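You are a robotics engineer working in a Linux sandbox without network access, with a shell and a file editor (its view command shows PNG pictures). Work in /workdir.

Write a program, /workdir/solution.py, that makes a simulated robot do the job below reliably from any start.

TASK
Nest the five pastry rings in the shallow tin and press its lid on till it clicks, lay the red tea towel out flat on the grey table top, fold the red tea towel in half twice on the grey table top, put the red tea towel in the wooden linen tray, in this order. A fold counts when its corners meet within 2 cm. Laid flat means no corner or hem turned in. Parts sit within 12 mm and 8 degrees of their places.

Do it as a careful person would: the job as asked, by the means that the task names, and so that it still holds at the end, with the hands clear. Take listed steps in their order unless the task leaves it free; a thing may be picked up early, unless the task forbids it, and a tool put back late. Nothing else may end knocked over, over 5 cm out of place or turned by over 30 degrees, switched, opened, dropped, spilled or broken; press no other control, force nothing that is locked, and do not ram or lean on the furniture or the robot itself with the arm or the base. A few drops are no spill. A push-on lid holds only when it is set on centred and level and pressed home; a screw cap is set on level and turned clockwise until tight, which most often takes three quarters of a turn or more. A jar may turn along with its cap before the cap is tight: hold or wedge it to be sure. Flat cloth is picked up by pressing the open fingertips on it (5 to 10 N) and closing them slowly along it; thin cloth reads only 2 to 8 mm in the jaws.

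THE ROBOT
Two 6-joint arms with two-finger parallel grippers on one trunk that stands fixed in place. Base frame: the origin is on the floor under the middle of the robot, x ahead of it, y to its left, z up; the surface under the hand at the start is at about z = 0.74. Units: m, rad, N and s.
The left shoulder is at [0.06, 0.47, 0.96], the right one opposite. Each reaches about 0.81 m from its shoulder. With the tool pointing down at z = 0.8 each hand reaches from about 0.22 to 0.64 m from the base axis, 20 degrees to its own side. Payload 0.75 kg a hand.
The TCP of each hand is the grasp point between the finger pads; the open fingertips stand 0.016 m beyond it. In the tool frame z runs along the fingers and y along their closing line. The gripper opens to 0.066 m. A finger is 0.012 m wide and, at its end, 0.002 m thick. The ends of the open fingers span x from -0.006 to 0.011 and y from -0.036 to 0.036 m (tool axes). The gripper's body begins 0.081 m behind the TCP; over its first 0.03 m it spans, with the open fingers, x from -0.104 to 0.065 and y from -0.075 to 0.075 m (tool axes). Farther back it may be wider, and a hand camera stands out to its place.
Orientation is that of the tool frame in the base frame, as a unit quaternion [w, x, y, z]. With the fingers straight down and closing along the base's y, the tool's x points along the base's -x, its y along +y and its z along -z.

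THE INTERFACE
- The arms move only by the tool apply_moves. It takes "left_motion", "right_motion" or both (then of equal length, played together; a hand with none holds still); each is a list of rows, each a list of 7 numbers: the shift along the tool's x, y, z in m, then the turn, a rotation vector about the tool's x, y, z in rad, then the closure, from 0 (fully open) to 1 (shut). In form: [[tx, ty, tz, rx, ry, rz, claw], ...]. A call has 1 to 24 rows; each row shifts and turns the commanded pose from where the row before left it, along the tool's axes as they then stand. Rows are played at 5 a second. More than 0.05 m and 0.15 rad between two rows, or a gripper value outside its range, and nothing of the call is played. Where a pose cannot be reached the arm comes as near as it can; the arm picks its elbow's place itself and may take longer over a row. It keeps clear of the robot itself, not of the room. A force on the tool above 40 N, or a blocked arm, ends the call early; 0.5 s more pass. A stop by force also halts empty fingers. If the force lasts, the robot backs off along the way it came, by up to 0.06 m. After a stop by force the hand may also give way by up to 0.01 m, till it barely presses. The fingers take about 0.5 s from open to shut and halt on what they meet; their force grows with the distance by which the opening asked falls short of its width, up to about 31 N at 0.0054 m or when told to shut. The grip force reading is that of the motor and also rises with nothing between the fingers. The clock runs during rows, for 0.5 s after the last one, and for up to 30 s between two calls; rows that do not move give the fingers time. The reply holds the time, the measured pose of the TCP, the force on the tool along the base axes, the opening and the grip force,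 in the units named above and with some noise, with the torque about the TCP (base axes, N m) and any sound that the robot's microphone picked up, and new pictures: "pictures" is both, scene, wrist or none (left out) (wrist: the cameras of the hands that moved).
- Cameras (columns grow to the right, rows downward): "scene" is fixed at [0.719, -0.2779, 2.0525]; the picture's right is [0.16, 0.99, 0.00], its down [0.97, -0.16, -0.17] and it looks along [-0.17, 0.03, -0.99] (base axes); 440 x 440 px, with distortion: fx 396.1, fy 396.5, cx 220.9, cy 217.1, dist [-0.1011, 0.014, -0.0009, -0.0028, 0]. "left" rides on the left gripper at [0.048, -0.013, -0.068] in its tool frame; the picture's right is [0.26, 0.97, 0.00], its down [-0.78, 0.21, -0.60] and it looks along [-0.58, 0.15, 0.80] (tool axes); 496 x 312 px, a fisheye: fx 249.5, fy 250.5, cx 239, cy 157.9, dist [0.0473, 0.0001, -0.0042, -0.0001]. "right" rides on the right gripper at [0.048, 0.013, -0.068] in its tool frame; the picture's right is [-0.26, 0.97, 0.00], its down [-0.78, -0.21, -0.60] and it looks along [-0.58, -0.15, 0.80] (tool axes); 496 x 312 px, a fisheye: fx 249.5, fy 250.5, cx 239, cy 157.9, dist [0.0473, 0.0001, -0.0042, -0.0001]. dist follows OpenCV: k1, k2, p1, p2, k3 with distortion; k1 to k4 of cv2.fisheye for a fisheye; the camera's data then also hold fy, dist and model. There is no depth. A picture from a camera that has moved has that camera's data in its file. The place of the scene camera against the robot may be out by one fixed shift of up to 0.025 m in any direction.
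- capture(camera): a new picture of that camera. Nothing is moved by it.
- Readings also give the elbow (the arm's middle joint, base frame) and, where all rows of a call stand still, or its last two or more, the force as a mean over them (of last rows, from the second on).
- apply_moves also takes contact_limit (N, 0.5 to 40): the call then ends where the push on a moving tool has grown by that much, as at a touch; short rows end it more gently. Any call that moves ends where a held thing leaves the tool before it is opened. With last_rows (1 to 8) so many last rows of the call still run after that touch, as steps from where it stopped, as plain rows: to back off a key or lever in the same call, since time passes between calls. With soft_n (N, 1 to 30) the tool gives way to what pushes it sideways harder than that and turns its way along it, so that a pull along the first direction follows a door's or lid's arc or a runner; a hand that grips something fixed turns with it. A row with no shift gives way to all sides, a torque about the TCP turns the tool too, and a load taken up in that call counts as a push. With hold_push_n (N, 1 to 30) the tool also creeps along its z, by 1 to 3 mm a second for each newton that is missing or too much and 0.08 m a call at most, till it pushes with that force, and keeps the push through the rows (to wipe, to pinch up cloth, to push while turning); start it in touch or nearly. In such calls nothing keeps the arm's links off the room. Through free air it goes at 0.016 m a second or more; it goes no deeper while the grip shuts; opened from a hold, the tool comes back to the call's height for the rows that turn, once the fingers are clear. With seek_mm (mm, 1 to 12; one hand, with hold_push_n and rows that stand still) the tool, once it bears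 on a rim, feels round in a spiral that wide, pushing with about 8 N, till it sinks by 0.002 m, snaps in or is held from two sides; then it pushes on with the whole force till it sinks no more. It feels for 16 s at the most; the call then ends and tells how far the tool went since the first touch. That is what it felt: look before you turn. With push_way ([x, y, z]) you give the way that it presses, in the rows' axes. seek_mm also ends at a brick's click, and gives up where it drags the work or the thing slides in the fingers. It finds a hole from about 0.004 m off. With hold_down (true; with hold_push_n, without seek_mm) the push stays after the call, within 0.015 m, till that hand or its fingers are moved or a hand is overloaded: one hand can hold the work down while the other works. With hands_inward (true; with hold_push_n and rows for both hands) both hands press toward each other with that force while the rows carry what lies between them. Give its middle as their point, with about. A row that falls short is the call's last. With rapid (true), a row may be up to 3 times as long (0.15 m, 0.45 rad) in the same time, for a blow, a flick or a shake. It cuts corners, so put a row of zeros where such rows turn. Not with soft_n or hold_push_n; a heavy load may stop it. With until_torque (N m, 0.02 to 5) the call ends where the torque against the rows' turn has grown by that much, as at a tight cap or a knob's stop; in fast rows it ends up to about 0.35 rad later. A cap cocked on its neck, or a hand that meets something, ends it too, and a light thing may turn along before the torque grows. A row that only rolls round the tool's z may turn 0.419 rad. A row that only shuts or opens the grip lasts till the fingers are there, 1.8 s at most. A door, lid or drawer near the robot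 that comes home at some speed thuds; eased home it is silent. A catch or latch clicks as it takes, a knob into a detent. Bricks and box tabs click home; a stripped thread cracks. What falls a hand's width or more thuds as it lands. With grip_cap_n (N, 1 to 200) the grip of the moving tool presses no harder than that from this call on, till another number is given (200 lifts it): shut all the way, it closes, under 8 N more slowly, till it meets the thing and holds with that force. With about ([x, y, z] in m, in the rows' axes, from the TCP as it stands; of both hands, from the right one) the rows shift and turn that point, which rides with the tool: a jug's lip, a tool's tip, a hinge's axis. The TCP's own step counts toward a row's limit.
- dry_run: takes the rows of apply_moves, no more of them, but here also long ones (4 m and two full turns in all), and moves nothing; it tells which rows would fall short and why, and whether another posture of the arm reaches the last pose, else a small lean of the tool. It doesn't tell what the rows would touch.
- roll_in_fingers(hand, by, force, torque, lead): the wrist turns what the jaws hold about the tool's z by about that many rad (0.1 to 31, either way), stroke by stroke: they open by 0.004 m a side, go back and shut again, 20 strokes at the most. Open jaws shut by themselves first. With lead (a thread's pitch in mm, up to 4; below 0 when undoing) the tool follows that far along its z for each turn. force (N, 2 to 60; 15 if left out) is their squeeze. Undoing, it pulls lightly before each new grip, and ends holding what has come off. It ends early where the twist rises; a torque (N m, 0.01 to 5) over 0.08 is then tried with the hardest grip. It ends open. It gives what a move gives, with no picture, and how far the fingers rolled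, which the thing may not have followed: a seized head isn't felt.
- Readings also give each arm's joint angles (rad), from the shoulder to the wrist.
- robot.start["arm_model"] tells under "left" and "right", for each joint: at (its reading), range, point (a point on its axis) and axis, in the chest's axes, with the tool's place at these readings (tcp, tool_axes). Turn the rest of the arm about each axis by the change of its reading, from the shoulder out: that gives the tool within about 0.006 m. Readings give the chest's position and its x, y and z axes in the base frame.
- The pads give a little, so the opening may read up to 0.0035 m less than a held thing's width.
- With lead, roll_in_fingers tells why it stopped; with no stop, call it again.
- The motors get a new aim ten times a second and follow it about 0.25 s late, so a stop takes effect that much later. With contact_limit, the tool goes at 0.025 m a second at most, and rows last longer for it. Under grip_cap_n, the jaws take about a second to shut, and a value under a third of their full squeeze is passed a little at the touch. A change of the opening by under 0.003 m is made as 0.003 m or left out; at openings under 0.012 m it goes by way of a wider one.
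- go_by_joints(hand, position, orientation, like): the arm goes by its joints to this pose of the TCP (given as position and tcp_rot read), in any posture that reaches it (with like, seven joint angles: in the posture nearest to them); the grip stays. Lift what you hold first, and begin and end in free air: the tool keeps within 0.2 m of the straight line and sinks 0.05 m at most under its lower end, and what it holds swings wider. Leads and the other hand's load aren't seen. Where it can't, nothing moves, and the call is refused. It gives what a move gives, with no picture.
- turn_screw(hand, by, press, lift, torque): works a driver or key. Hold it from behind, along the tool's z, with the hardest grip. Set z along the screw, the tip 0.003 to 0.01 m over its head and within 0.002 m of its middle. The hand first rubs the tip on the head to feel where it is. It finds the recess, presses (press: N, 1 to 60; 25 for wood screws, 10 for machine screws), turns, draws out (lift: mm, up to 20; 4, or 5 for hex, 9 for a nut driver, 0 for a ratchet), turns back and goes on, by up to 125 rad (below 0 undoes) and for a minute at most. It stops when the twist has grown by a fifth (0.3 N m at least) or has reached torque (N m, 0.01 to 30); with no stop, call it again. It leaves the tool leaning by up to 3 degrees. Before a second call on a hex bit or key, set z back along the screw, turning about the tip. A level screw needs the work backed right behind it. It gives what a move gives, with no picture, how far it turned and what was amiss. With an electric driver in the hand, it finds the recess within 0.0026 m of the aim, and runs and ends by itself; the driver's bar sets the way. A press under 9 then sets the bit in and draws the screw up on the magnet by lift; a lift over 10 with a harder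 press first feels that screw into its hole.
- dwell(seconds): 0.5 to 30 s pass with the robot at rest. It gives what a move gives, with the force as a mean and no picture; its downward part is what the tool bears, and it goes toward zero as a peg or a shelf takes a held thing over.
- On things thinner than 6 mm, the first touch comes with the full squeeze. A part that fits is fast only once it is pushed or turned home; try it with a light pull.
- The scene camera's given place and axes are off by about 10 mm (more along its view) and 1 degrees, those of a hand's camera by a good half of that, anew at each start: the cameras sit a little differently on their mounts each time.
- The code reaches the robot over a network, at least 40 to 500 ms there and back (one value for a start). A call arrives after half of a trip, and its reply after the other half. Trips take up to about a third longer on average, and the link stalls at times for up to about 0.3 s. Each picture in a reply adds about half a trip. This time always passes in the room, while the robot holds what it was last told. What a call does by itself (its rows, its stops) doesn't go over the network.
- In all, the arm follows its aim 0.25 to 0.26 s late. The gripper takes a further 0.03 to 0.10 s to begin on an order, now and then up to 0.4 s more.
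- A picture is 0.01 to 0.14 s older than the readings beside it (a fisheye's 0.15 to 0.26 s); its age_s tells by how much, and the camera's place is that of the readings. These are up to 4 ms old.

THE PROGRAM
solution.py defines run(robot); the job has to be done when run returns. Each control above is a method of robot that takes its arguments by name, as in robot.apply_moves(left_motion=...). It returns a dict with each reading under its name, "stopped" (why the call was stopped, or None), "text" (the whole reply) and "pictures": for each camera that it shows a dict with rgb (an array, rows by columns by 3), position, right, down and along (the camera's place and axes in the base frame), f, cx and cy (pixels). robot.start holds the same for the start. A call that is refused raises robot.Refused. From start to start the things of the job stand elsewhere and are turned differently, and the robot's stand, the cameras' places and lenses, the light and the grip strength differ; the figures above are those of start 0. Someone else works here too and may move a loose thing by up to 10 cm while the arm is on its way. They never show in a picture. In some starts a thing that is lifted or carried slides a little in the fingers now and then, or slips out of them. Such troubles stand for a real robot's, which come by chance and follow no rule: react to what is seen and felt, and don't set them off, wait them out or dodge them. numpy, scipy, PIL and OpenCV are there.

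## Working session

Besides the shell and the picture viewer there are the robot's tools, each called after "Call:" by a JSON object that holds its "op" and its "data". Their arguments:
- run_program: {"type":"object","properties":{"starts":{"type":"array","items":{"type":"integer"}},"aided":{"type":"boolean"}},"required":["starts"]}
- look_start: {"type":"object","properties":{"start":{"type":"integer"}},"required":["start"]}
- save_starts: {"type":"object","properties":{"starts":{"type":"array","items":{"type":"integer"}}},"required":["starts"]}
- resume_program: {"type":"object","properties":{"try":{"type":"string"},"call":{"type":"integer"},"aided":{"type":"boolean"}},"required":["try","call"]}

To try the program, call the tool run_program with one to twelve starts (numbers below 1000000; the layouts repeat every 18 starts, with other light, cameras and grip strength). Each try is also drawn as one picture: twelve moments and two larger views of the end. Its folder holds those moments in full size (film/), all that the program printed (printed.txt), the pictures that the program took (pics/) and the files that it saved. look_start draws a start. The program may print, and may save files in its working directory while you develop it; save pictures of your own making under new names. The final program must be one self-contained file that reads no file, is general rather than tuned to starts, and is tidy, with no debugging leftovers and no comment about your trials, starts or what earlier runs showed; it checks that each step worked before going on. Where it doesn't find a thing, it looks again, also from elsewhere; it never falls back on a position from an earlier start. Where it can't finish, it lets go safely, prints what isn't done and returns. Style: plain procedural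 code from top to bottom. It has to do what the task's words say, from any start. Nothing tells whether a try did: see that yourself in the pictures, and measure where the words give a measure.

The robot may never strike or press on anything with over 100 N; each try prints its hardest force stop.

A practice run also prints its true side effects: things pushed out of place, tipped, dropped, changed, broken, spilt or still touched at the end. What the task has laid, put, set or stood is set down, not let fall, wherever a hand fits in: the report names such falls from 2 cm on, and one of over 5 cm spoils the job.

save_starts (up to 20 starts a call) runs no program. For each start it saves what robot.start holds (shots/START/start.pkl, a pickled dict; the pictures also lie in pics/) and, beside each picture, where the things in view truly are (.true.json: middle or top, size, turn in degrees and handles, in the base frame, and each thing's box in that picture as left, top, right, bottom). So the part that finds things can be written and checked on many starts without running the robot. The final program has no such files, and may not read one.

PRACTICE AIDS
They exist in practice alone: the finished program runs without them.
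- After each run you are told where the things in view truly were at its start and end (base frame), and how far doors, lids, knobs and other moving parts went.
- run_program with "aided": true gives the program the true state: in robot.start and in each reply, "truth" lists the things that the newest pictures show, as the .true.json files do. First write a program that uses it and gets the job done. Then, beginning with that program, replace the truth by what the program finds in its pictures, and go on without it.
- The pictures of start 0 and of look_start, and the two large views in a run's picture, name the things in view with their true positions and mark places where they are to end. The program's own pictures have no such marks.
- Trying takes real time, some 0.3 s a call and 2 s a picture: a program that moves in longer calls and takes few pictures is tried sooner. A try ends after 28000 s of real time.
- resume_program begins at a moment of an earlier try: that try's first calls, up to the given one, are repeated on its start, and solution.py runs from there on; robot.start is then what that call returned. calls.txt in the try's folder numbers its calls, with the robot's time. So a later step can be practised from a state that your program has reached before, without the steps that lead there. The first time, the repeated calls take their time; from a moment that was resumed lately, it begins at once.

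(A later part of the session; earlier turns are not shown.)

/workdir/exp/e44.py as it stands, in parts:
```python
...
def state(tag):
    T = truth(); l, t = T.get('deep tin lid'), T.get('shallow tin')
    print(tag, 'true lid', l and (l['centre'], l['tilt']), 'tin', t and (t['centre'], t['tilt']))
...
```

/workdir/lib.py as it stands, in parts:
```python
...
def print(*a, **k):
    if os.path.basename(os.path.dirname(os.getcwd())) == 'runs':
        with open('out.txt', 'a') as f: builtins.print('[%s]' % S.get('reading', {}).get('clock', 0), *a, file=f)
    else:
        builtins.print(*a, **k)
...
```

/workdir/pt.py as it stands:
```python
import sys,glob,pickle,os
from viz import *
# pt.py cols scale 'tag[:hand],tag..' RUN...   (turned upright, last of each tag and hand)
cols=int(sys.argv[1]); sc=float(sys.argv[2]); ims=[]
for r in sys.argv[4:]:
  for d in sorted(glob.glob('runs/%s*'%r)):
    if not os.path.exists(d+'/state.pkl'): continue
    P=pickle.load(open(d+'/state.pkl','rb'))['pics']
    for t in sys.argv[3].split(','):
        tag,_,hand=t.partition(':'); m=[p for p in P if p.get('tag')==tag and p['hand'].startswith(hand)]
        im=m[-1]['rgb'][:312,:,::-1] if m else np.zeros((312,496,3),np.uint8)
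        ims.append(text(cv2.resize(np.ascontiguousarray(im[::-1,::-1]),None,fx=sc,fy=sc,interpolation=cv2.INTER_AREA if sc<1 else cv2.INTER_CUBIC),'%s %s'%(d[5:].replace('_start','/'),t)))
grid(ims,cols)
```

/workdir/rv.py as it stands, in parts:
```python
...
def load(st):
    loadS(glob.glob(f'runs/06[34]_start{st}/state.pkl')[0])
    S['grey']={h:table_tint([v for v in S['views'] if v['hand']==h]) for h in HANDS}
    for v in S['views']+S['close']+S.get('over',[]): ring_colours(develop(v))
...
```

View /workdir/v/a.png

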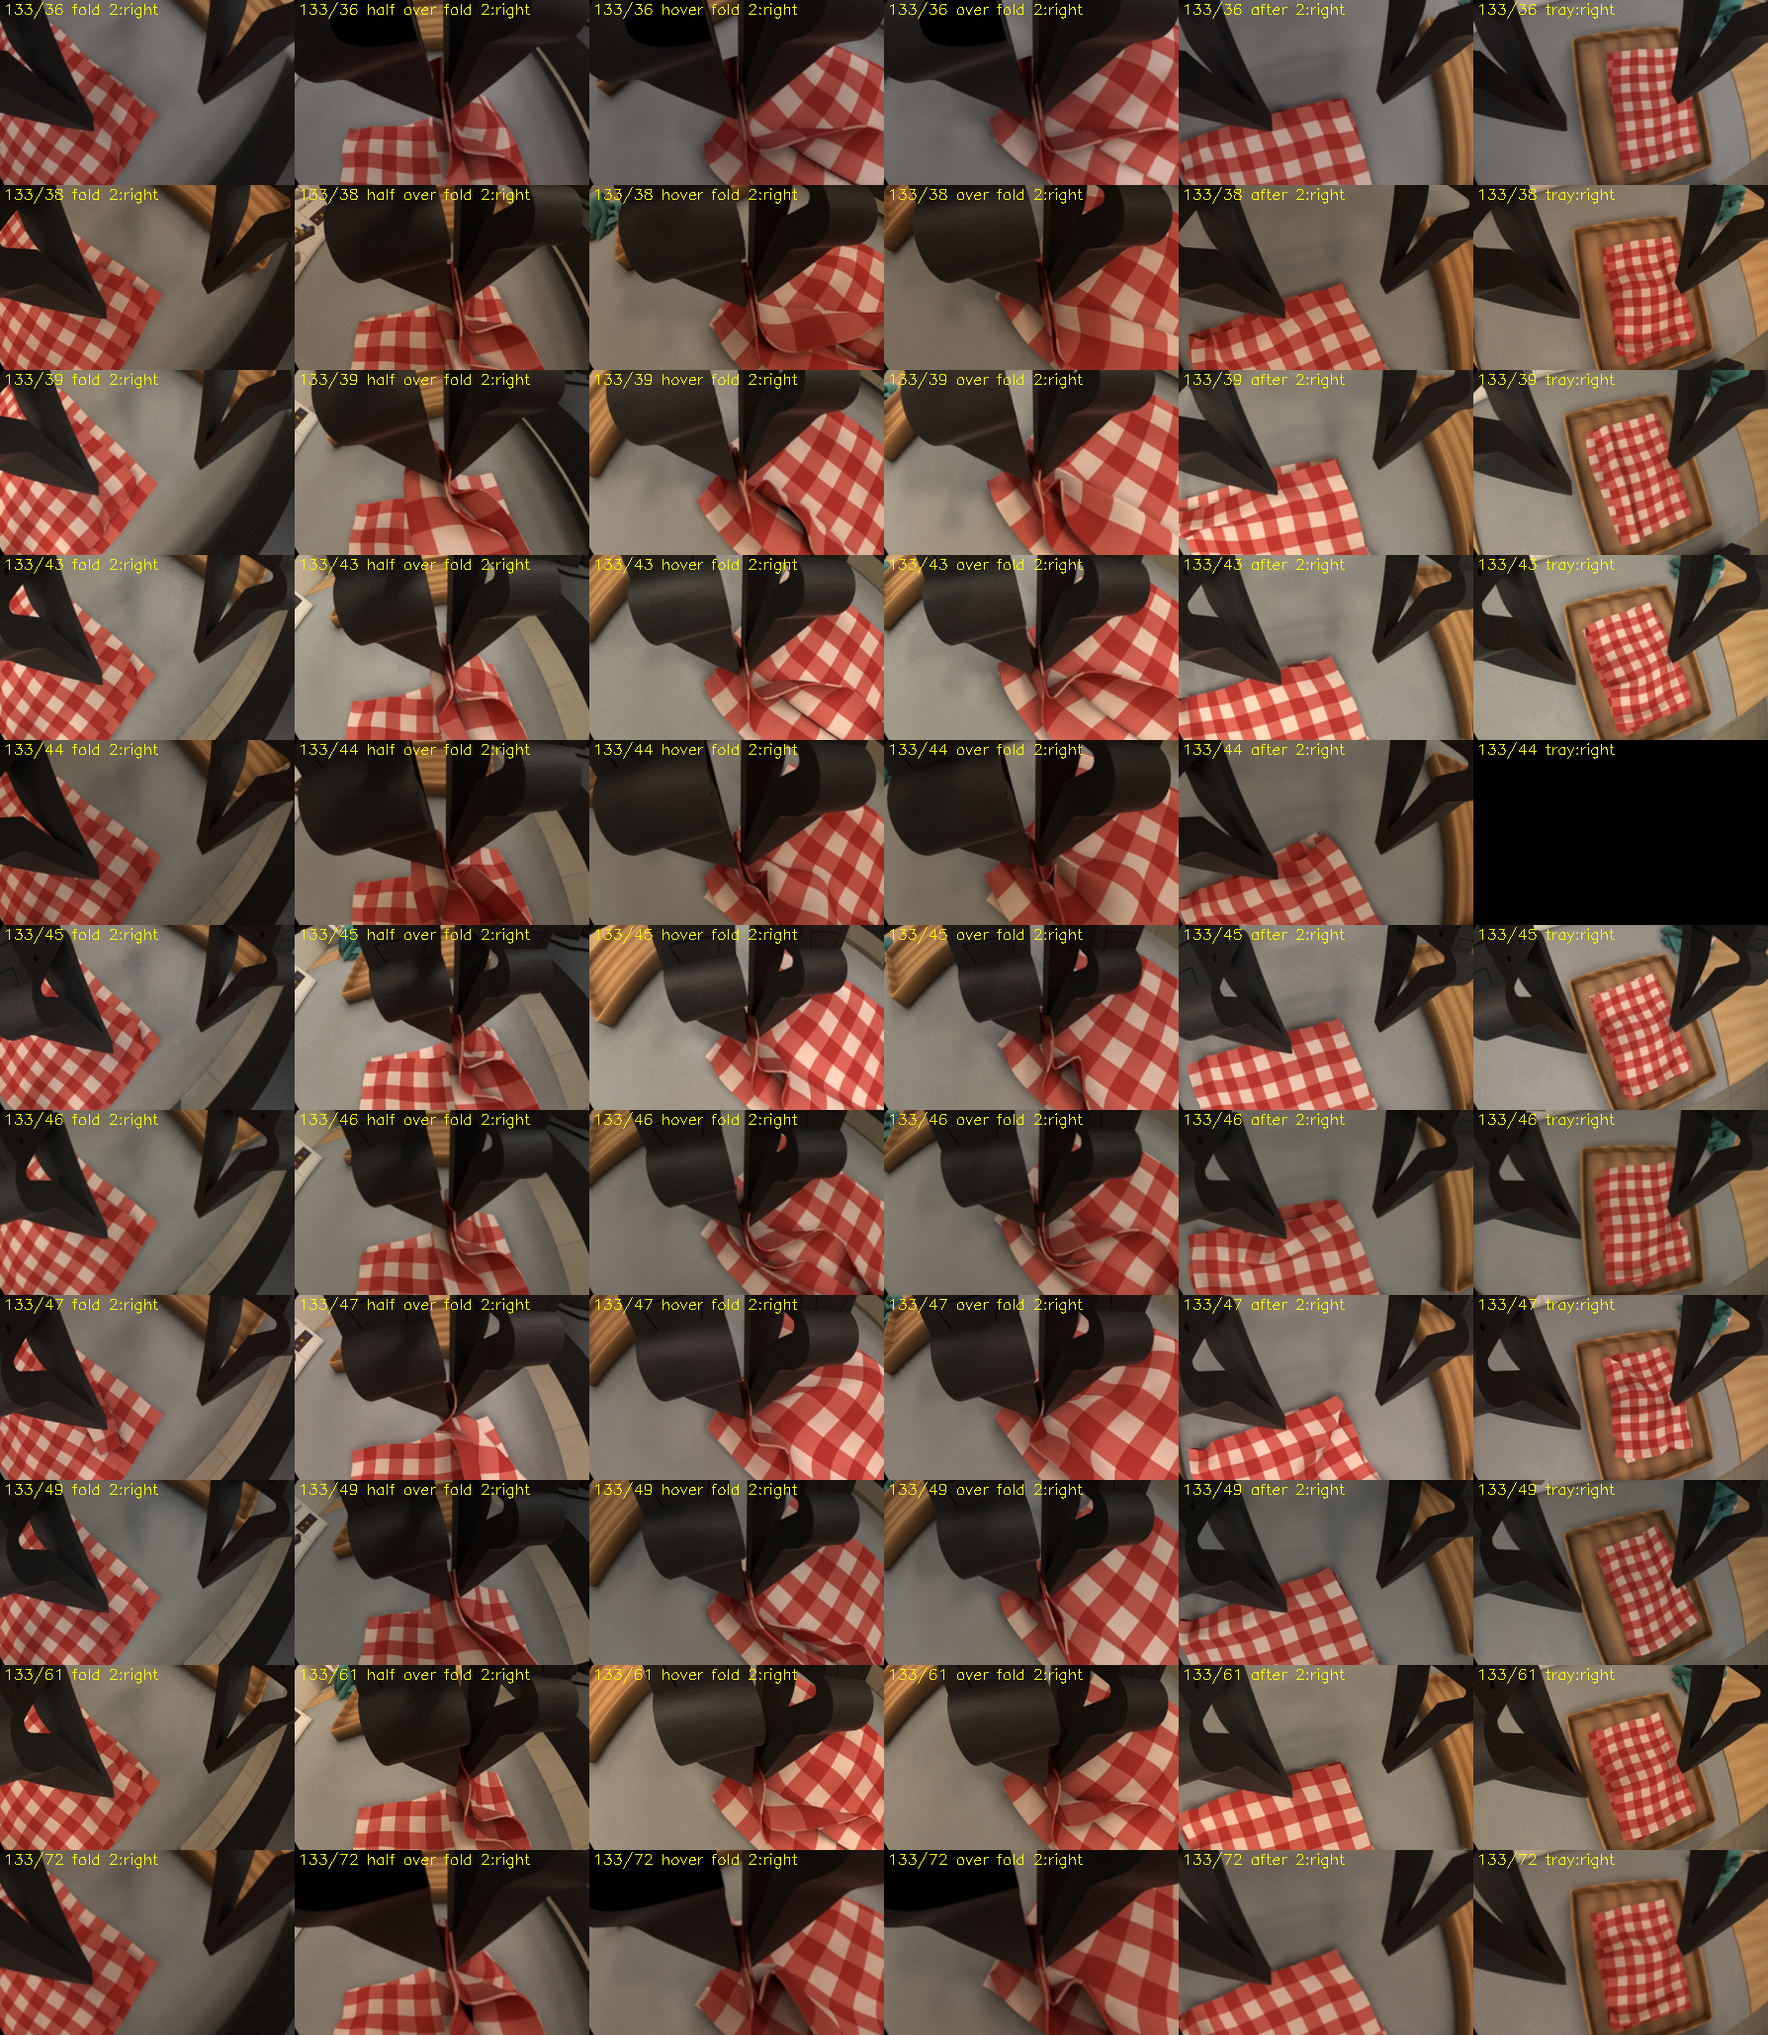

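```bash
cd /workdir; cat > t191.py <<'E'
import sys,glob,pickle,re
from lib import *
tags=sys.argv[1].split(',')
for r in sys.argv[2:]:
  for d in sorted(glob.glob('runs/%s_start*'%r)):
    if not os.path.exists(d+'/state.pkl'): continue
    st=pickle.load(open(d+'/state.pkl','rb')); P=st.get('pairs',[]); out=open(d+'/out.txt').read()
    t1=[t for tag,t,c,tp in P if tag=='FOLD1']; t2=[t for tag,t,c,tp in P if tag=='FOLD2']
    if not t2: continue
    Q={tag:(c,tp) for tag,t,c,tp in P if t1[0]<=t<=t2[0]}
    f=lambda v:'%3d,%3d,%3d'%tuple(np.round(1000*v))
    print(r,d[-2:],*['|%s %s'%(k[:4],f(Q[k][0][1]-Q[k][0][2])) for k in tags if k in Q])
E
python3 t191.py 'FOLD1,turned,scraped 2,drawn in,over,opened,combed,FOLD2' 133 132; python3 t183.py 'over,opened,combed,FOLD2' 133
```

```text
133 36 |FOLD  -5, 18, -3 |turn  16,  9, -2 |scra   6, -4,  7 |draw   1, -9,  7 |over  -8, -9,  5 |open  12,-16,-21 |comb   0, -6,  0 |FOLD   1, -5,  0
133 38 |FOLD -13, 19, 15 |turn  15, 17, 15 |scra  -2,  3,  3 |draw   1,  0,  4 |over  -1, -3,  4 |open  -1, -2, -6 |comb   0, -2, -1 |FOLD   2, -1, -1
133 39 |FOLD -23, 16,  2 |turn  14, 24,  2 |scra   5, -3,-16 |draw   2, -6,-17 |over   1, -8,-15 |open   3,-10,  1 |comb   5,  3, -1 |FOLD   3,  4,  0
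133 43 |FOLD  -9, 22, -3 |turn  20, 14, -2 |scra   3, -1,-22 |draw   2, -5,-22 |over   3, -5,-22 |open -19, -2,-19 |comb -22, 14, -1 |FOLD -20, 16,  1
133 44 |FOLD -16,  9, 15 |turn   4, 17, 15 |scra -13, 11, 19 |draw  -2, 15, 19 |over   4, 12, 19 |open  30,-10,  5 |comb   1,  6, -5 |FOLD  -1, 10, -6
133 45 |FOLD -20, 21, 15 |turn  19, 22, 14 |scra   2,  2,-17 |draw   3, -1,-17 |over   5, -3,-17 |open   5, -1,-27 |comb -17, 10, -3 |FOLD -17, 11, -1
133 46 |FOLD -26, 12,  1 |turn  10, 27,  0 |scra   1,  1,-20 |draw   2, -2,-19 |over   4, -2,-18 |open   7, -3, -8 |comb   2,  3,  0 |FOLD   4,  3,  0
133 47 |FOLD -15, 12,  3 |turn   9, 65, 15 |scra -15, 13,-27 |draw  47,148,-140 |over -143,103,-38 |open -163,119,-27 |comb -185,123,  0 |FOLD -183,122, -6
133 49 |FOLD -14, 12,  1 |turn   8, 17,  1 |scra  -1,  3,  0 |draw   3,  1,  0 |over   2,  0,  2 |open   2,  4, -6 |comb   1,  5,  0 |FOLD   1,  5, -1
133 61 |FOLD -13, 24, 15 |turn  22, 15, 15 |scra   4, -1, 21 |draw   3, -5, 20 |over  -6, -9, 19 |open  24,-24,  4 |comb  -2,  1, -9 |FOLD   5, -4,-13
133 72 |FOLD -11, 14,  4 |turn  11, 15,  5 |scra   1,  1,  2 |draw   1, -1,  2 |over  -1, -3,  2 |open  12,-10,-13 |comb   0, -1, -1 |FOLD   1,  0, -1
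132 36 |FOLD -11, 16, -1 |turn  13, 14,  0 |scra  -3,  2,  9 |draw  -1, -1,  8 |over  -4, -2,  8 |open  14, -5,-24 |comb   0, -3, -1 |FOLD   0, -3, -1
132 39 |FOLD -12, 16, 16 |turn  14, 16, 17 |scra   4,  1,  6 |draw   4, -5,  6 |over  -2, -8,  6 |open   3,-14, -7 |comb   0, -9, -8 |FOLD  -1, -8, -8
132 41 |FOLD -23, 20, 13 |turn  19, 24, 14 |scra  -2,  3,-10 |draw   1,  2,-10 |over   4,  1, -9 |open  14,  2,-14 |comb   1,  9,  0 |FOLD   3,  9,  0
132 44 |FOLD -11, 23,  9 |turn  19, 13,  9 |scra  18,-11,  3 |draw   6,-22,  3 |over  -8,-22, -2 |open  12,-13,-14 |comb   3, -6, -4 |FOLD   6, -4, -6
132 45 |FOLD -25, 19,  4 |turn  14, 31,  2 |scra -11, 10,  8 |draw  -1, 13,  9 |over   4, 10, 11 |open  34, -4, -2 |comb  13, 10, -4 |FOLD  11, 11, -5
132 46 |FOLD -10, 17, 12 |turn  16, 12, 12 |scra   2, -1,  6 |draw   2, -6,  5 |over  -4, -7,  5 |open   0, -6, -7 |comb  -1, -6, -2 |FOLD   0, -5, -1
132 49 |FOLD -17, 16, 18 |turn  11, 20, 18 |scra  -2,  3, -3 |draw   2,  2, -3 |over   3,  0, -2 |open  14,-12, -6 |comb  15, 28,-25 |FOLD  16, 27, -5
132 66 |FOLD -17, 15,  0 |turn  13, 18,  1 |scra   2,  2, -2 |draw   1, -1, -2 |over   0, -3, -1 |open  24,-12,-12 |comb   3,  3,  0 |FOLD   2,  4,  0
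132 71 |FOLD -13, 22,  7 |turn  21, 16,  7 |scra  12, -5, -1 |draw   7,-14, -1 |over  -2,-17, -3 |open  -1,-11, -1 |comb  -1, -8,  0 |FOLD  -4, -4,  0
132 72 |FOLD -22, 17, 16 |turn  16, 23, 17 |scra   4,  2,  4 |draw   4, -2,  5 |over   1, -4,  5 |open  10,-16, -6 |comb   4, -4, -7 |FOLD   6, -3, -4
133/36 g025 tip -27, 15, 5 |ove B-45, 11,45 C-35, 19,40 |ope B-18,-16,12 C-27,  1,33 |com B-13,-20, 8 C-12,-14, 8 |FOL B-16,-22, 7 C-16,-17, 7 D-11, -4, 0
133/38 g026 tip   0, 33, 9 |ove B-28, 27,39 C-26, 29,35 |ope B 13,  6,18 C 14,  8,24 |com B 19, -1, 7 C 20,  1, 8 |FOL B 18, -3, 6 C 16, -2, 7 D  7, -5, 0
133/39 g029 tip -20, 25, 5 |ove B-22, 29,18 C-22, 37,33 |ope B -9, 13,19 C-11, 23,18 |com B  4, -2, 6 C -2, -5, 7 |FOL B  2,  0,12 C -1, -4,12 D -6, -8, 0
133/43 g026 tip  -9, 29,10 |ove B-23, 21,15 C-25, 27,37 |ope B-16, 17, 4 C  3, 16,23 |com B-14, 15, 8 C  6, -3, 9 |FOL B-13, 14, 7 C  4, -5, 6 D  3, -1, 0
133/44 g027 tip -35,  9, 8 |ove B-35, 26,35 C-42, 15,16 |ope B-18, -5, 9 C-45, 11, 4 |com B-13, -6, 5 C-15,-12,10 |FOL B-14, -5, 5 C-16,-15,11 D -3, -5, 0
133/45 g024 tip -29, 34, 4 |ove B-30, 31,29 C-34, 34,46 |ope B-14, 14, 7 C-19, 15,34 |com B-16, 14, 4 C -1,  2, 7 |FOL B-18, 13, 4 C -2,  0, 5 D-11, -3, 0
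133/46 g026 tip -20, 28, 7 |ove B-20, 39,21 C-24, 42,39 |ope B-22, 30,20 C-28, 34,28 |com B 16, -2, 8 C 13, -5, 8 |FOL B 18, -5, 5 C 14, -7, 5 D -7,  0, 0
133/47 g018 tip -20, 16, 6 |ove B-146,155, 6 C-34, 18,44 |ope B-146,156, 6 C-19, -1,33 |com B-146,155, 6 C  1,-12, 6 |FOL B-146,155, 6 C -1,-10,12 D -5, -4, 0
133/49 g024 tip -23, 25,12 |ove B-29, 24,44 C-31, 24,42 |ope B  4, 15,30 C  2, 11,36 |com B 17,  7,11 C 16,  3,11 |FOL B 18,  6, 8 C 16,  1, 9 D  5, -5, 0
133/61 g028 tip -18, 28, 9 |ove B-31, 19,33 C-24, 27,14 |ope B -5,  1,12 C-26, 27, 8 |com B  0, -6, 0 C  2, -7, 9 |FOL B  4,-12, 1 C -1, -7,14 D -3, -5, 0
133/72 g025 tip -26, 25, 6 |ove B-36, 27,42 C-34, 30,40 |ope B-14, 10,19 C-24, 22,32 |com B -5,  0, 8 C -5,  1, 9 |FOL B -7, -2, 9 C -8, -2,10 D-12, -2, 0
```

```bash
cd /workdir; python3 pt.py 6 0.62 'after 1:right,fold 2:right' 133_start3 133_start4 133_start6 133_start72 132_start49
```

```text
(no output)
```

View /workdir/v/a.png

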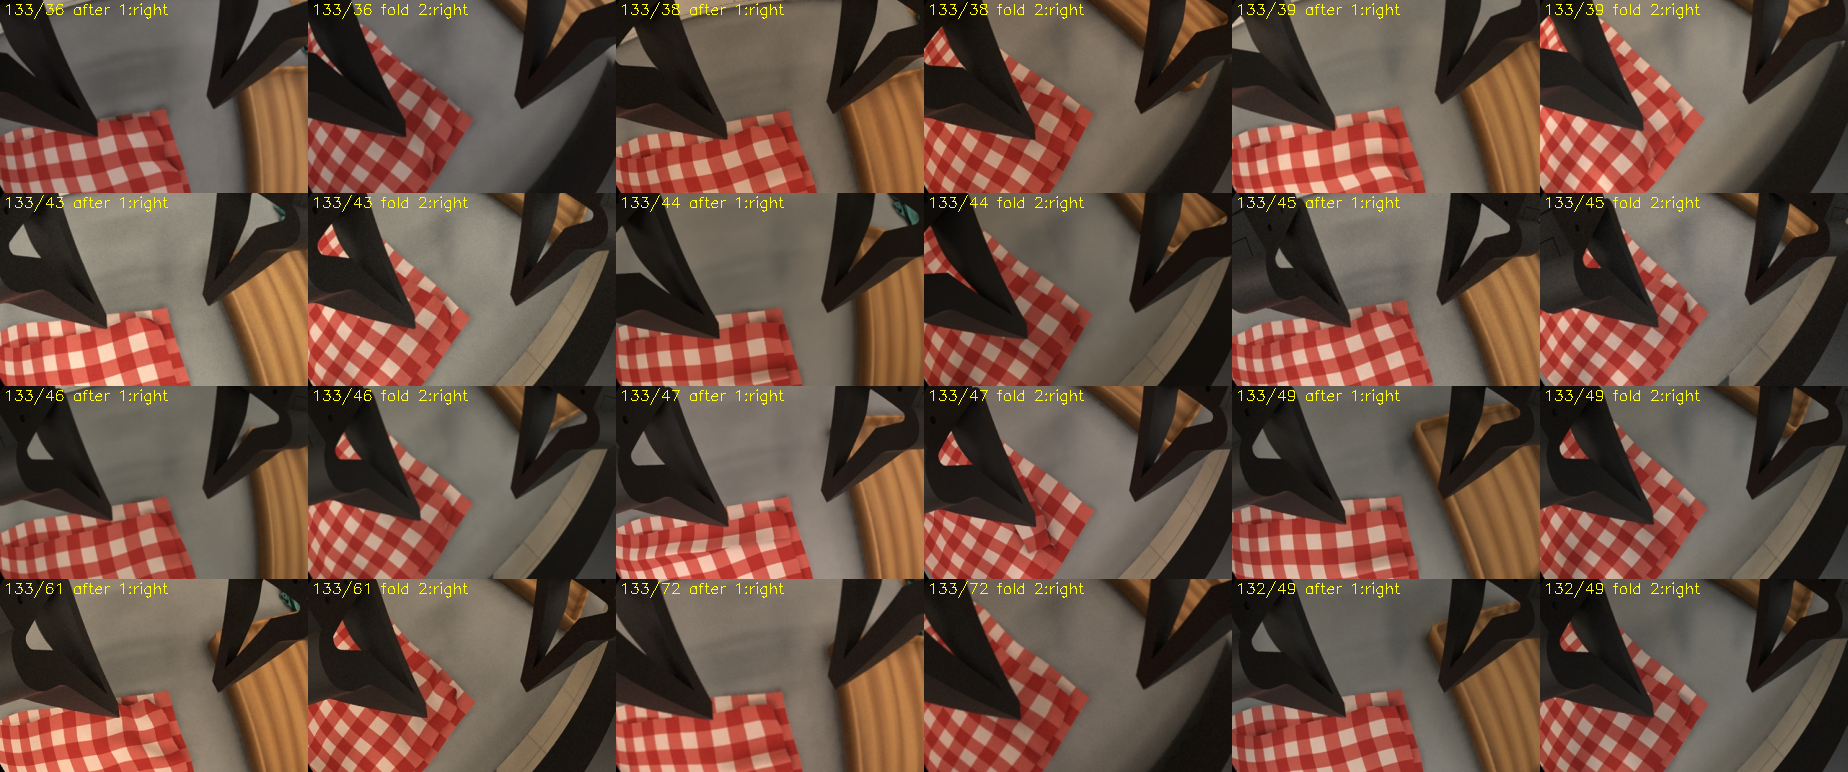

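```bash
cd /workdir; ./o.sh 133 'excess|far corners' 120 | tr '\n' ' ' | sed 's/==/\n==/g'; echo; ./o.sh 132 'excess' 120 | tr '\n' ' '; echo; grep -n "def handiest" -A22 src/20_motion.py
```

```text
== 36 [195.6] far corners [('0.060', [554, -18, 743], [12, -3, 0]), ('0.030', [564, -371, 743], [14, -15, 0])] [195.6] excess 5 span 285 
== 38 [196.7] far corners [('0.055', [544, 16, 743], [3, 4, 0]), ('0.033', [562, -333, 743], [14, 2, 0])] [196.7] excess 0 span 281 
== 39 [233.6] far corners [('0.034', [533, 33, 743], [-8, 13, 0]), ('0.028', [547, -320, 743], [3, 5, 0])] [233.6] excess 1 span 284 
== 43 [185.4] far corners [('0.066', [549, 30, 743], [7, -8, 0]), ('0.033', [564, -319, 743], [19, -5, 0])] [185.4] excess 0 span 281 
== 44 [203.5] far corners [('0.044', [534, 66, 743], [-6, -17, 0]), ('0.041', [533, -288, 743], [-16, -25, 0])] [203.5] excess 1 span 285 
== 45 [193.8] far corners [('0.039', [539, 36, 743], [0, -1, 0]), ('0.027', [553, -317, 743], [4, -1, 0])] [193.8] excess 0 span 284 
== 46 [187.7] far corners [('0.040', [539, 31, 743], [-1, -1, 0]), ('0.034', [560, -322, 743], [6, 0, 0])] [187.7] excess 0 span 284 
== 47 [188.4] far corners [('0.042', [526, 64, 743], [-13, 20, 0]), ('0.040', [538, -288, 743], [-8, 18, 0])] [188.4] excess 0 span 283 
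== 49 [225.6] far corners [('0.054', [545, 42, 743], [-5, -29, 0]), ('0.037', [529, -313, 743], [-11, -30, 0])] [225.6] excess 0 span 287 
== 61 [188.3] far corners [('0.076', [539, 28, 743], [1, -15, 0]), ('0.050', [549, -322, 743], [-3, -13, 0])] [188.3] excess 0 span 282 
== 72 [210.8] far corners [('0.063', [545, -48, 743], [4, -22, 0]), ('0.042', [538, -399, 743], [-8, -26, 0])] [210.8] excess 0 span 282 
== 73 
== 36 [198.7] excess 2 span 283 == 39 [240.7] excess 6 span 284 == 41 [187.4] excess 0 span 283 == 44 [204.4] excess 0 span 281 == 45 [194.8] excess 0 span 284 == 46 [187.2] excess 0 span 282 == 47 == 49 [201.8] excess 0 span 284 == 66 [202.3] excess 0 span 283 == 71 [225.9] excess 8 span 284 == 72 [212.4] excess 0 span 283 == 73 
156:def handiest(h, choices, hindrance=None):
157-    """Of choices (cost, pose, more places to be reached with its axes), the pose that suits the arm best."""
158-    best = (np.inf, None)
159-    for cost, (p, R), places in sorted(choices, key=lambda choice: choice[0]):
160-        if cost >= best[0]:
161-            break
162-        room = min(slack(h, place, R) for place in (p, *places))
163-        cost += 15 * max(0.0, 0.14 - room) + 50 * max(0.0, 0.04 - room)
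164-        if cost < best[0] and room > 0:
165-            best = min(best, (cost + (hindrance(p, R) if hindrance else 0), (p, R)), key=lambda choice: choice[0])
166-    if best[1] is None:
167-        raise Trouble('a place is out of reach')
168-    return best[1]
169-
170-
171-def claw_for(width):
172-    return 1 - min(width, JAW) / JAW
173-
174-
175-def jaws(widths, rows=3, **options):
176-    """Open or shut the fingers gradually while the hands stay."""
177-    claws = {h: list(np.linspace(S['claw'][h], claw_for(w), rows + 1)[1:]) + [claw_for(w)] for h, w in widths.items()}
178-    return play({h: [S['command'][h]] * (rows + 1) for h in widths}, claws, **options)
```

```bash
cd /workdir && ls src && wc -l src/*.py && cat src/85_fold.py
```

```text
10_base.py
20_motion.py
30_camera.py
40_calib.py
45_table.py
50_round.py
60_nest.py
70_cloth.py
80_towel.py
85_fold.py
90_run.py
   167 src/10_base.py
   186 src/20_motion.py
   107 src/30_camera.py
   141 src/40_calib.py
    67 src/45_table.py
   232 src/50_round.py
   474 src/60_nest.py
   401 src/70_cloth.py
   135 src/80_towel.py
   225 src/85_fold.py
    52 src/90_run.py
  2187 total


# ---------------------------------------------------------------- folding the towel and putting it away

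LEAN = {'left': -25, 'right': 10}       # how far the fingertips swing outward as they lay a corner down


def take_over(starts, ends, ahead, marks, **options):
    """Take the held corners through marks (share of the way, height) from their starts toward their ends.
    The hands turn as the corners do."""
    reply = travel({h: [laying_pose(h, at_height(starts[h] + share * (ends[h] - starts[h]), TABLE + z), ahead, max(0.5, share), share)
                        for share, z in marks] for h in HANDS}, speed=0.12, **options)
    check_hold()
    return reply


def laying_pose(h, point, ahead, turned=1.0, leant=1.0):
    """The pose of a hand that holds a corner here, with these shares of its last turn and lean."""
    yaws = [ahead + S['facing'][h] + twist * SIDE[h] * turned for twist in (90, 80, 70)]
    return leaning(h, point, yaws, ahead + 45 * SIDE[h], LEAN[h] * leant, S['tilt'][h])


def within(h, corner, ahead, back, inward):
    """The point so far back from a far corner, and so far toward the other one."""
    return corner - back * level(ahead) - inward * level(ahead + 90 * SIDE[h])


def draw_in(length, roll):
    """Lift the held edge toward the robot until nearly half of the towel hangs; the hands roll to keep its hem up.
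    Returns the heading of the fold, where the hands are, where the far corners should be and the marks of the way there."""
    across = at_height(tips('left') - tips('right'), 0)
    ahead, middle, rise = heading(across) - 90, (tips('left') + tips('right')) / 2, 0.625 * length - 0.054
    back = middle - (min(tips(h)[0] for h in HANDS) - 0.215) * level(ahead)
    S['tilt'] = {h: roll - np.degrees(np.arcsin(tool(h)[1][2, 0])) for h in HANDS}
    stretch = 0.002
    if S['variant'] and S['tag'] == 'fold 2': stretch = 0.006  # dev
    marks = [(at_height(middle + share * (back - middle), TABLE + z * rise), share / 2) for share, z in ((0.5, 0.5), (1, 1), (1, 0.77))]
    travel({h: [laying_pose(h, place + SIDE[h] * (across / 2 + stretch * unit(across)), ahead, turned, 0) for place, turned in marks]
            for h in HANDS}, speed=0.15)
    check_hold()
    pairs('drawn in'); mark('drawn in'); snap('drawn in ' + S['tag'], *HANDS)  # dev
    starts = {h: tips(h) for h in HANDS}
    corners = {h: at_height(within(h, starts[h], ahead, -0.64 * length, -0.032), CLOTH_TOP) for h in HANDS}
    return ahead, starts, corners, [(0.25, 0.72 * rise), (0.5, 0.59 * rise), (0.78, 0.09), (0.94, 0.048)]


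def set_down(ends, ahead, height):
    """The right hand pins its corner while the left one lets go; then it opens, combs its corner out and pats it flat."""
    out = {h: level(ahead + 45 * SIDE[h]) for h in HANDS}
    settle_both({h: laying_pose(h, at_height(ends[h], TABLE + z), ahead) for h, z in zip(HANDS, (0.027, height + 0.009))},
                within=0.002, speed=0.06)
    pairs('over'); mark('over'); snap('over ' + S['tag'], *HANDS)  # dev
    bear_down({'right': laying_pose('right', at_height(ends['right'], TABLE + height), ahead)}, 3)
    pairs('pinned')  # dev
    work_jaws(['left'], [0.03] * 4)
    pairs('left open')  # dev
    p, R = tool('left')
    travel({'left': [(p + 0.025 * out['left'] + 0.014 * UP, R), (p + 0.03 * out['left'] + 0.07 * UP, R)]}, speed=0.08)
    pairs('left gone')  # dev
    pairs('down'); mark('down'); print('pin off', mm(tips('right') - at_height(ends['right'], TABLE)))  # dev
    p, R = open_outward({'right': out['right']}, 0.036)['right']
    pairs('opened')  # dev
    settle('right', p + 0.007 * UP, R, within=0.002, tries=2, speed=0.06)
    pairs('eased')  # dev
    move('right', p + 0.007 * UP + 0.033 * out['right'], R, speed=0.05)
    pairs('combed')  # dev
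    bear_down({'right': (p + 0.033 * out['right'], R)}, 4)
    move('right', tool('right')[0] + 0.06 * UP, R)


def first_fold(corners):
    """Take the near edge of the flat towel over to the far one."""
    S['tag'] = 'fold 1'  # dev
    near = grip_corners({h: (corners[k], -45 * SIDE[h], 0) for k, h in enumerate(HANDS)}, {'left': -135, 'right': 135})
    end, side = match_print(S['close up']['right'], near['right'], 45, [(0, 0), (0, 0.5), (0.5, 0), (0.5, 0.5)], 0.01)[2]
    S['stripes'] = end, 0.5 - side
    print('stripes', end, side); pairs('scraped 1'); mark('scraped 1')  # dev
    ahead, starts, far, marks = draw_in(TOWEL[0], 6)
    tails = {'left': (0.046, 0.025), 'right': (0.051, 0.044)}
    reply = take_over(starts, {h: within(h, far[h], ahead, *tails[h]) for h in HANDS}, ahead, marks[:3], rest=2, pictures='wrist')
    keep('half over fold 1', [look(h, reply) for h in HANDS]); pairs('half over')  # dev
    fits = {h: match_print(look(h, reply), far[h], ahead - 135 * SIDE[h], [stripes], 0.04)
            for h, stripes in zip(HANDS, ((0.5 - end, 0.5 - side), (side, 0.5 - end)))}
    print('far corners', [('%.3f' % fits[h][0], mm(fits[h][1]), mm(fits[h][1] - far[h])) for h in HANDS])  # dev
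    surer = min(HANDS, key=lambda h: fits[h][0])
    if abs(norm(fits['left'][1] - fits['right'][1]) - TOWEL[1]) < 0.025:
        far = {h: fits[h][1] for h in HANDS}
    else:
        far = {h: far[h] + fits[surer][1] - far[surer] for h in HANDS}
    ends = {h: within(h, far[h], ahead, *tails[h]) for h in HANDS}
    across = ends['left'] - ends['right']
    excess = max(0, norm(across) - norm(starts['left'] - starts['right']) - 0.002)
    ends = {h: ends[h] - SIDE[h] * excess / 2 * unit(across) for h in HANDS}
    print('excess', mm(excess), 'span', mm(norm(across)))  # dev
    take_over(starts, ends, ahead, marks[3:])
    set_down(ends, ahead, 0.005)
    pairs('FOLD1'); mark('fold 1'); S['tag'] = 'after 1'  # dev
    see_corners({h: (far[h], ahead - 135 * SIDE[h], 0) for h in HANDS})  # dev
    return check_fold((far['left'] + far['right']) / 2 - TOWEL[0] / 4 * level(ahead), ahead, TOWEL * [0.5, 1])


def find_folded(guess, ahead):
    """The middle of the folded towel, the heading of its edges that lies nearest to ahead, and its size."""
    rest_hand('left')
    views = table_views([(guess[0] + 0.05, guess[1] + 0.03, 20), (guess[0] - 0.05, guess[1] - 0.03, 0)], 0.33)
    keep('folded', views)  # dev
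    outline = towel_outline(chart(views, guess - 0.26, guess + 0.26, TABLE + 0.008, 0.002))
    (x, y), size, angle = cv2.minAreaRect((1000 * outline[:, :2]).astype(np.float32))
    quarter = round((ahead - angle) / 90)
    size = np.array(size)[::-1 if quarter % 2 else 1] / 1000
    print('folded', round(x), round(y), size, angle + 90 * quarter)  # dev
    return np.array([x / 1000, y / 1000, CLOTH_TOP]), angle + 90 * quarter, size


def check_fold(guess, ahead, size):
    """The middle and the heading of a towel that should now be folded to this size."""
    middle, ahead, found = find_folded(guess, ahead)
    if np.abs(found - size).max() > 0.07:
        raise Trouble('the towel did not fold in half')
    return middle, ahead


def turn_folded(middle, ahead, goal, way, slant, radius):
    """Turn the folded towel on the table until its heading ahead has become way, and bring its middle near a goal.
    The fingertips press it so far from its middle, on a line that slants by so much from that heading."""
    for _ in range(3):
        turn_on_table(middle, goal, 1.08 * (way - ahead), np.clip(ahead + slant, 50, 160), radius)
        middle, found, size = find_folded(goal, way)
        ahead = found if size[0] < size[1] else found + 90 * np.sign(ahead - way)
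        pairs('turned')  # dev
        if abs(ahead - way) < 12 and norm(middle - goal) < 0.04:
            return middle, ahead, size
    raise Trouble('the folded towel could not be turned')


def hem_corner(view, guess, ahead):
    """The far right corner of the lower layers, of which only a little shows beside the fingers."""
    plan = chart([view], guess - 0.06, guess + 0.06, guess[2])
    points = plan['points'][(plan['cloth'] > 0.6) & (norm(plan['points'] - guess) < 0.04)]
    if not len(points):
        return guess
    tip = outermost(points, ahead - 45)
    near = points[norm(points - tip) < 0.02] - tip
    return tip + sum(np.percentile(near @ level(way), 97) * level(way) for way in (ahead, ahead - 90))


def second_fold(middle, ahead):
    """Turn the doubled towel so that its right edge is near, and take that over to the far one."""
    S['tag'] = 'fold 2'  # dev
    middle, across, size = turn_folded(middle, ahead, np.array([0.45, S['lane'] + 0.045, CLOTH_TOP]), -82, 149, 0.105)
    mark('turned')  # dev
    ahead = across + 90
    grip_corners({h: (middle - size[1] / 2 * level(ahead) - SIDE[h] * size[0] / 2 * level(across) + 0.005 * UP * (h == 'left'),
                      ahead - 45 * SIDE[h], -30) for h in HANDS}, {'left': -135, 'right': -45})
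    pairs('scraped 2'); mark('scraped 2')  # dev
    ahead, starts, far, marks = draw_in(TOWEL[1], 0)
    reply = take_over(starts, {h: within(h, far[h], ahead, 0.033, 0.032) for h in HANDS}, ahead, marks[:2], rest=2, pictures='wrist')
    view, guess = look('right', reply), far['right'] + 0.003 * UP
    keep('half over fold 2', [look(h, reply) for h in HANDS]); pairs('half over')  # dev
    outer = corner_in(view, guess, ahead + 135, guess[2])[0]
    upper = match_print(view, outer, ahead + 135, [S['stripes']], 0.015)[1]
    print('far corner 2', mm(outer), 'from guess', mm(outer - guess), 'upper', mm(upper - outer))  # dev
    corner = (outer + upper) / 2
    ends = {h: starts[h] + within('right', corner, ahead, 0.0225, 0.026) - starts['right'] for h in HANDS}
    view = look('right', take_over(starts, ends, ahead, marks[2:], rest=2, pictures='wrist'))
    shift = np.clip(hem_corner(view, outer, ahead) - outer, -0.02, 0.02) - 0.003 * level(ahead)
    pairs('hover'); keep('hover fold 2', [view]); print('second look', mm(shift))  # dev
    set_down({h: ends[h] + shift for h in HANDS}, ahead, 0.008)
    stack('FOLD2'); mark('fold 2'); S['tag'] = 'after 2'  # dev
    see_corners({'right': (corner, ahead + 135, 0)})  # dev
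    return check_fold(at_height(within('right', corner, ahead, TOWEL[1] / 4, TOWEL[0] / 4), CLOTH_TOP), ahead, TOWEL[::-1] / 2)


def restore_tray():
    """Draw the tray back by as much as it was drawn aside. Returns it."""
    tray = find_tray()
    home = tray[0][1] + S['drawn']
    for _ in range(3):
        if abs(S['drawn']) < 0.015:
            break
        draw_tray(tray, S['drawn'])
        tray = find_tray()
        S['drawn'] = home - tray[0][1]
    return tray


def in_tray(tray):
    """Whether the towel lies within the tray's walls."""
    views = table_views([(tray[0][0], tray[0][1] + 0.04, 0), (tray[0][0] - 0.04, tray[0][1] + 0.1, 25)], 0.33)
    keep('tray', views[:1])  # dev
    outline = towel_outline(chart(views, tray[0] - 0.4, tray[0] + 0.4, TABLE + 0.015, 0.002))
    print('in tray by', mm(np.percentile(inside(tray, outline), [0, 1, 3])))  # dev
    return np.percentile(inside(tray, outline), 3) > -0.005


def put_away(middle, ahead):
    """Turn the towel's spine to the tray, draw the tray back, and take the towel over its wall by the spine."""
    h, width, spare = 'right', 0.058, 0.004
    way = np.clip((find_tray()[1] + 90) % 180, 80, 100)
    middle, inward, size = turn_folded(middle, ahead, np.array([0.41, S['lane'] + 0.05, CLOTH_TOP]), way, 52, 0.095)
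    stack('spun'); mark('spun')  # dev
    tray = restore_tray()
    yaw = (tray[1] + 90) % 180 - 90
    end = tray[0] - 0.064 * level(yaw + 90)
    for _ in range(4):
        middle, inward, size = find_folded(middle, inward)
        if not scrape({h: pinching_pose(h, middle - (size[0] / 2 + spare - width / 2) * level(inward), inward, -90)},
                      {h: level(inward)}, width, 0):
            release([h])
            continue
        stack('gripped'); mark('gripped'); snap('gripped', h)  # dev
        start = tips(h)
        length = (start - end) @ level(yaw + 90)
        marks = [(length, start[2] - TABLE + 0.008, 45), (min(0.3, length - 0.02), 0.035, 45), (min(0.24, length - 0.04), 0.07, 45),
                 (0.165, 0.07, 45), (0.12, 0.05, 45), (0.07, 0.046, 45), (0, 0.032, 45), (0.008, 0.02, 10)]
        if S['variant']: marks[2:6] = [(min(0.23, length - 0.04), 0.056, 45), (0.165, 0.056, 45), (0.12, 0.042, 45), (0.07, 0.038, 45)]  # dev
        path = [leaning(h, at_height(end + short / length * (start - end), TABLE + z), [yaw], yaw - 90, lean) for short, z, lean in marks]
        travel({h: path[:3]}, speed=0.1); stack('at wall'); show(h, tag='at wall'); path = path[3:]  # dev
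        travel({h: path}, speed=0.1)
        release([h])
        stack('TRAY'); mark('in tray')  # dev
        if in_tray(tray):
            return
        middle = (middle + tray[0] * [1, 1, 0] + CLOTH_TOP * UP) / 2
    raise Trouble('the folded towel would not go into the tray')
```

```bash
cd /workdir && cat src/90_run.py && cat exp/e77.py && cat build.sh
```

```text
# ---------------------------------------------------------------- the job

def look_around():
    """Calibrate the arms on pictures of the table, and find the things on the board."""
    views = survey()
    S['views'] = views  # dev
    S['grey'] = {h: table_tint([view for view in views if view['hand'] == h]) for h in HANDS}
    cache_calibration()  # dev
    fly('right', (np.array([0.3, -0.35, 1.0]), hand_axes(20)), 1.0, claw=0)
    take_stock([develop(view) for view in views])


def leave_safely():
    """Put down what the hands hold and draw the tray back."""
    if S['held']:
        set_aside()
    elif any(map(has_cloth, HANDS)):
        put_cloth_down()
    if abs(S['drawn']) > 0.03:
        rest_hand('left')
        restore_tray()


def run(robot):
    begin(robot)
    to_do = ['nest the rings', 'press the lid on', 'lay the towel flat', 'fold it twice', 'put it in the tray']
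    try:
        look_around()
        nest_rings()
        to_do.pop(0)
        close_tin()
        to_do.pop(0)
        mark('lid on')  # dev
        clear_lane()
        corners = spread_towel()
        to_do.pop(0)
        middle, ahead = first_fold(corners)
        middle, ahead = second_fold(middle, ahead)
        to_do.pop(0)
        put_away(middle, ahead)
        print('DONE')  # dev
    except (Trouble, robot.Refused, ValueError) as trouble:
        print('Error', traceback.format_exc()[-600:])  # dev
        print(f'Stopped because {trouble}. Not done: {", ".join(to_do)}.')
        try:
            leave_safely()
        except (Trouble, robot.Refused, ValueError) as trouble:
            print(f'Things could not be left tidy because {trouble}.')
    for h in HANDS:
        rest_hand(h)
def cache_calibration(): pass
_jaws = jaws
def ring_jaws(widths, rows=3, **options):
    snap('jaws', 'left'); show('left', tag='jaws'); print({t['name']: (t['centre'], t['tilt']) for t in truth().values() if 'red pastry' in t['name']}, mm(tips('left')), tool('left')[1].round(2).tolist())
    return _jaws(widths, rows, **options)
_run = run
def run(robot):
    global jaws
    if start_number() == 73:
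        S['limit'] = 200; S['variant'] = 0; S['pics'] = []; jaws = ring_jaws
        try: _run(robot)
        except Exception: print('Error', traceback.format_exc()[-500:])
        save(); savelog(); return
    prepare(robot); S['limit'] = 600; S['variant'] = start_number() % 2; S['pics'] = []
    try:
        skip_rings(); S['views'] = []; clear_lane()
        corners = spread_towel(); mark('flat')
        put_away(*second_fold(*first_fold(corners)))
        print('DONE')
    except Exception:
        print('Error', traceback.format_exc()[-500:])
    save(); savelog()
#!/bin/bash
# build.sh [exp main]  -> solution.py
cd /workdir
if [ -n "$1" ]; then cat src/*.py exp/dev.py "$@" > solution.py; else cat src/*.py | grep -v '# dev$' > solution.py; fi
cat $(ls src/[0-8]*.py) exp/dev.py > lib.py
python3 -m py_compile solution.py
```

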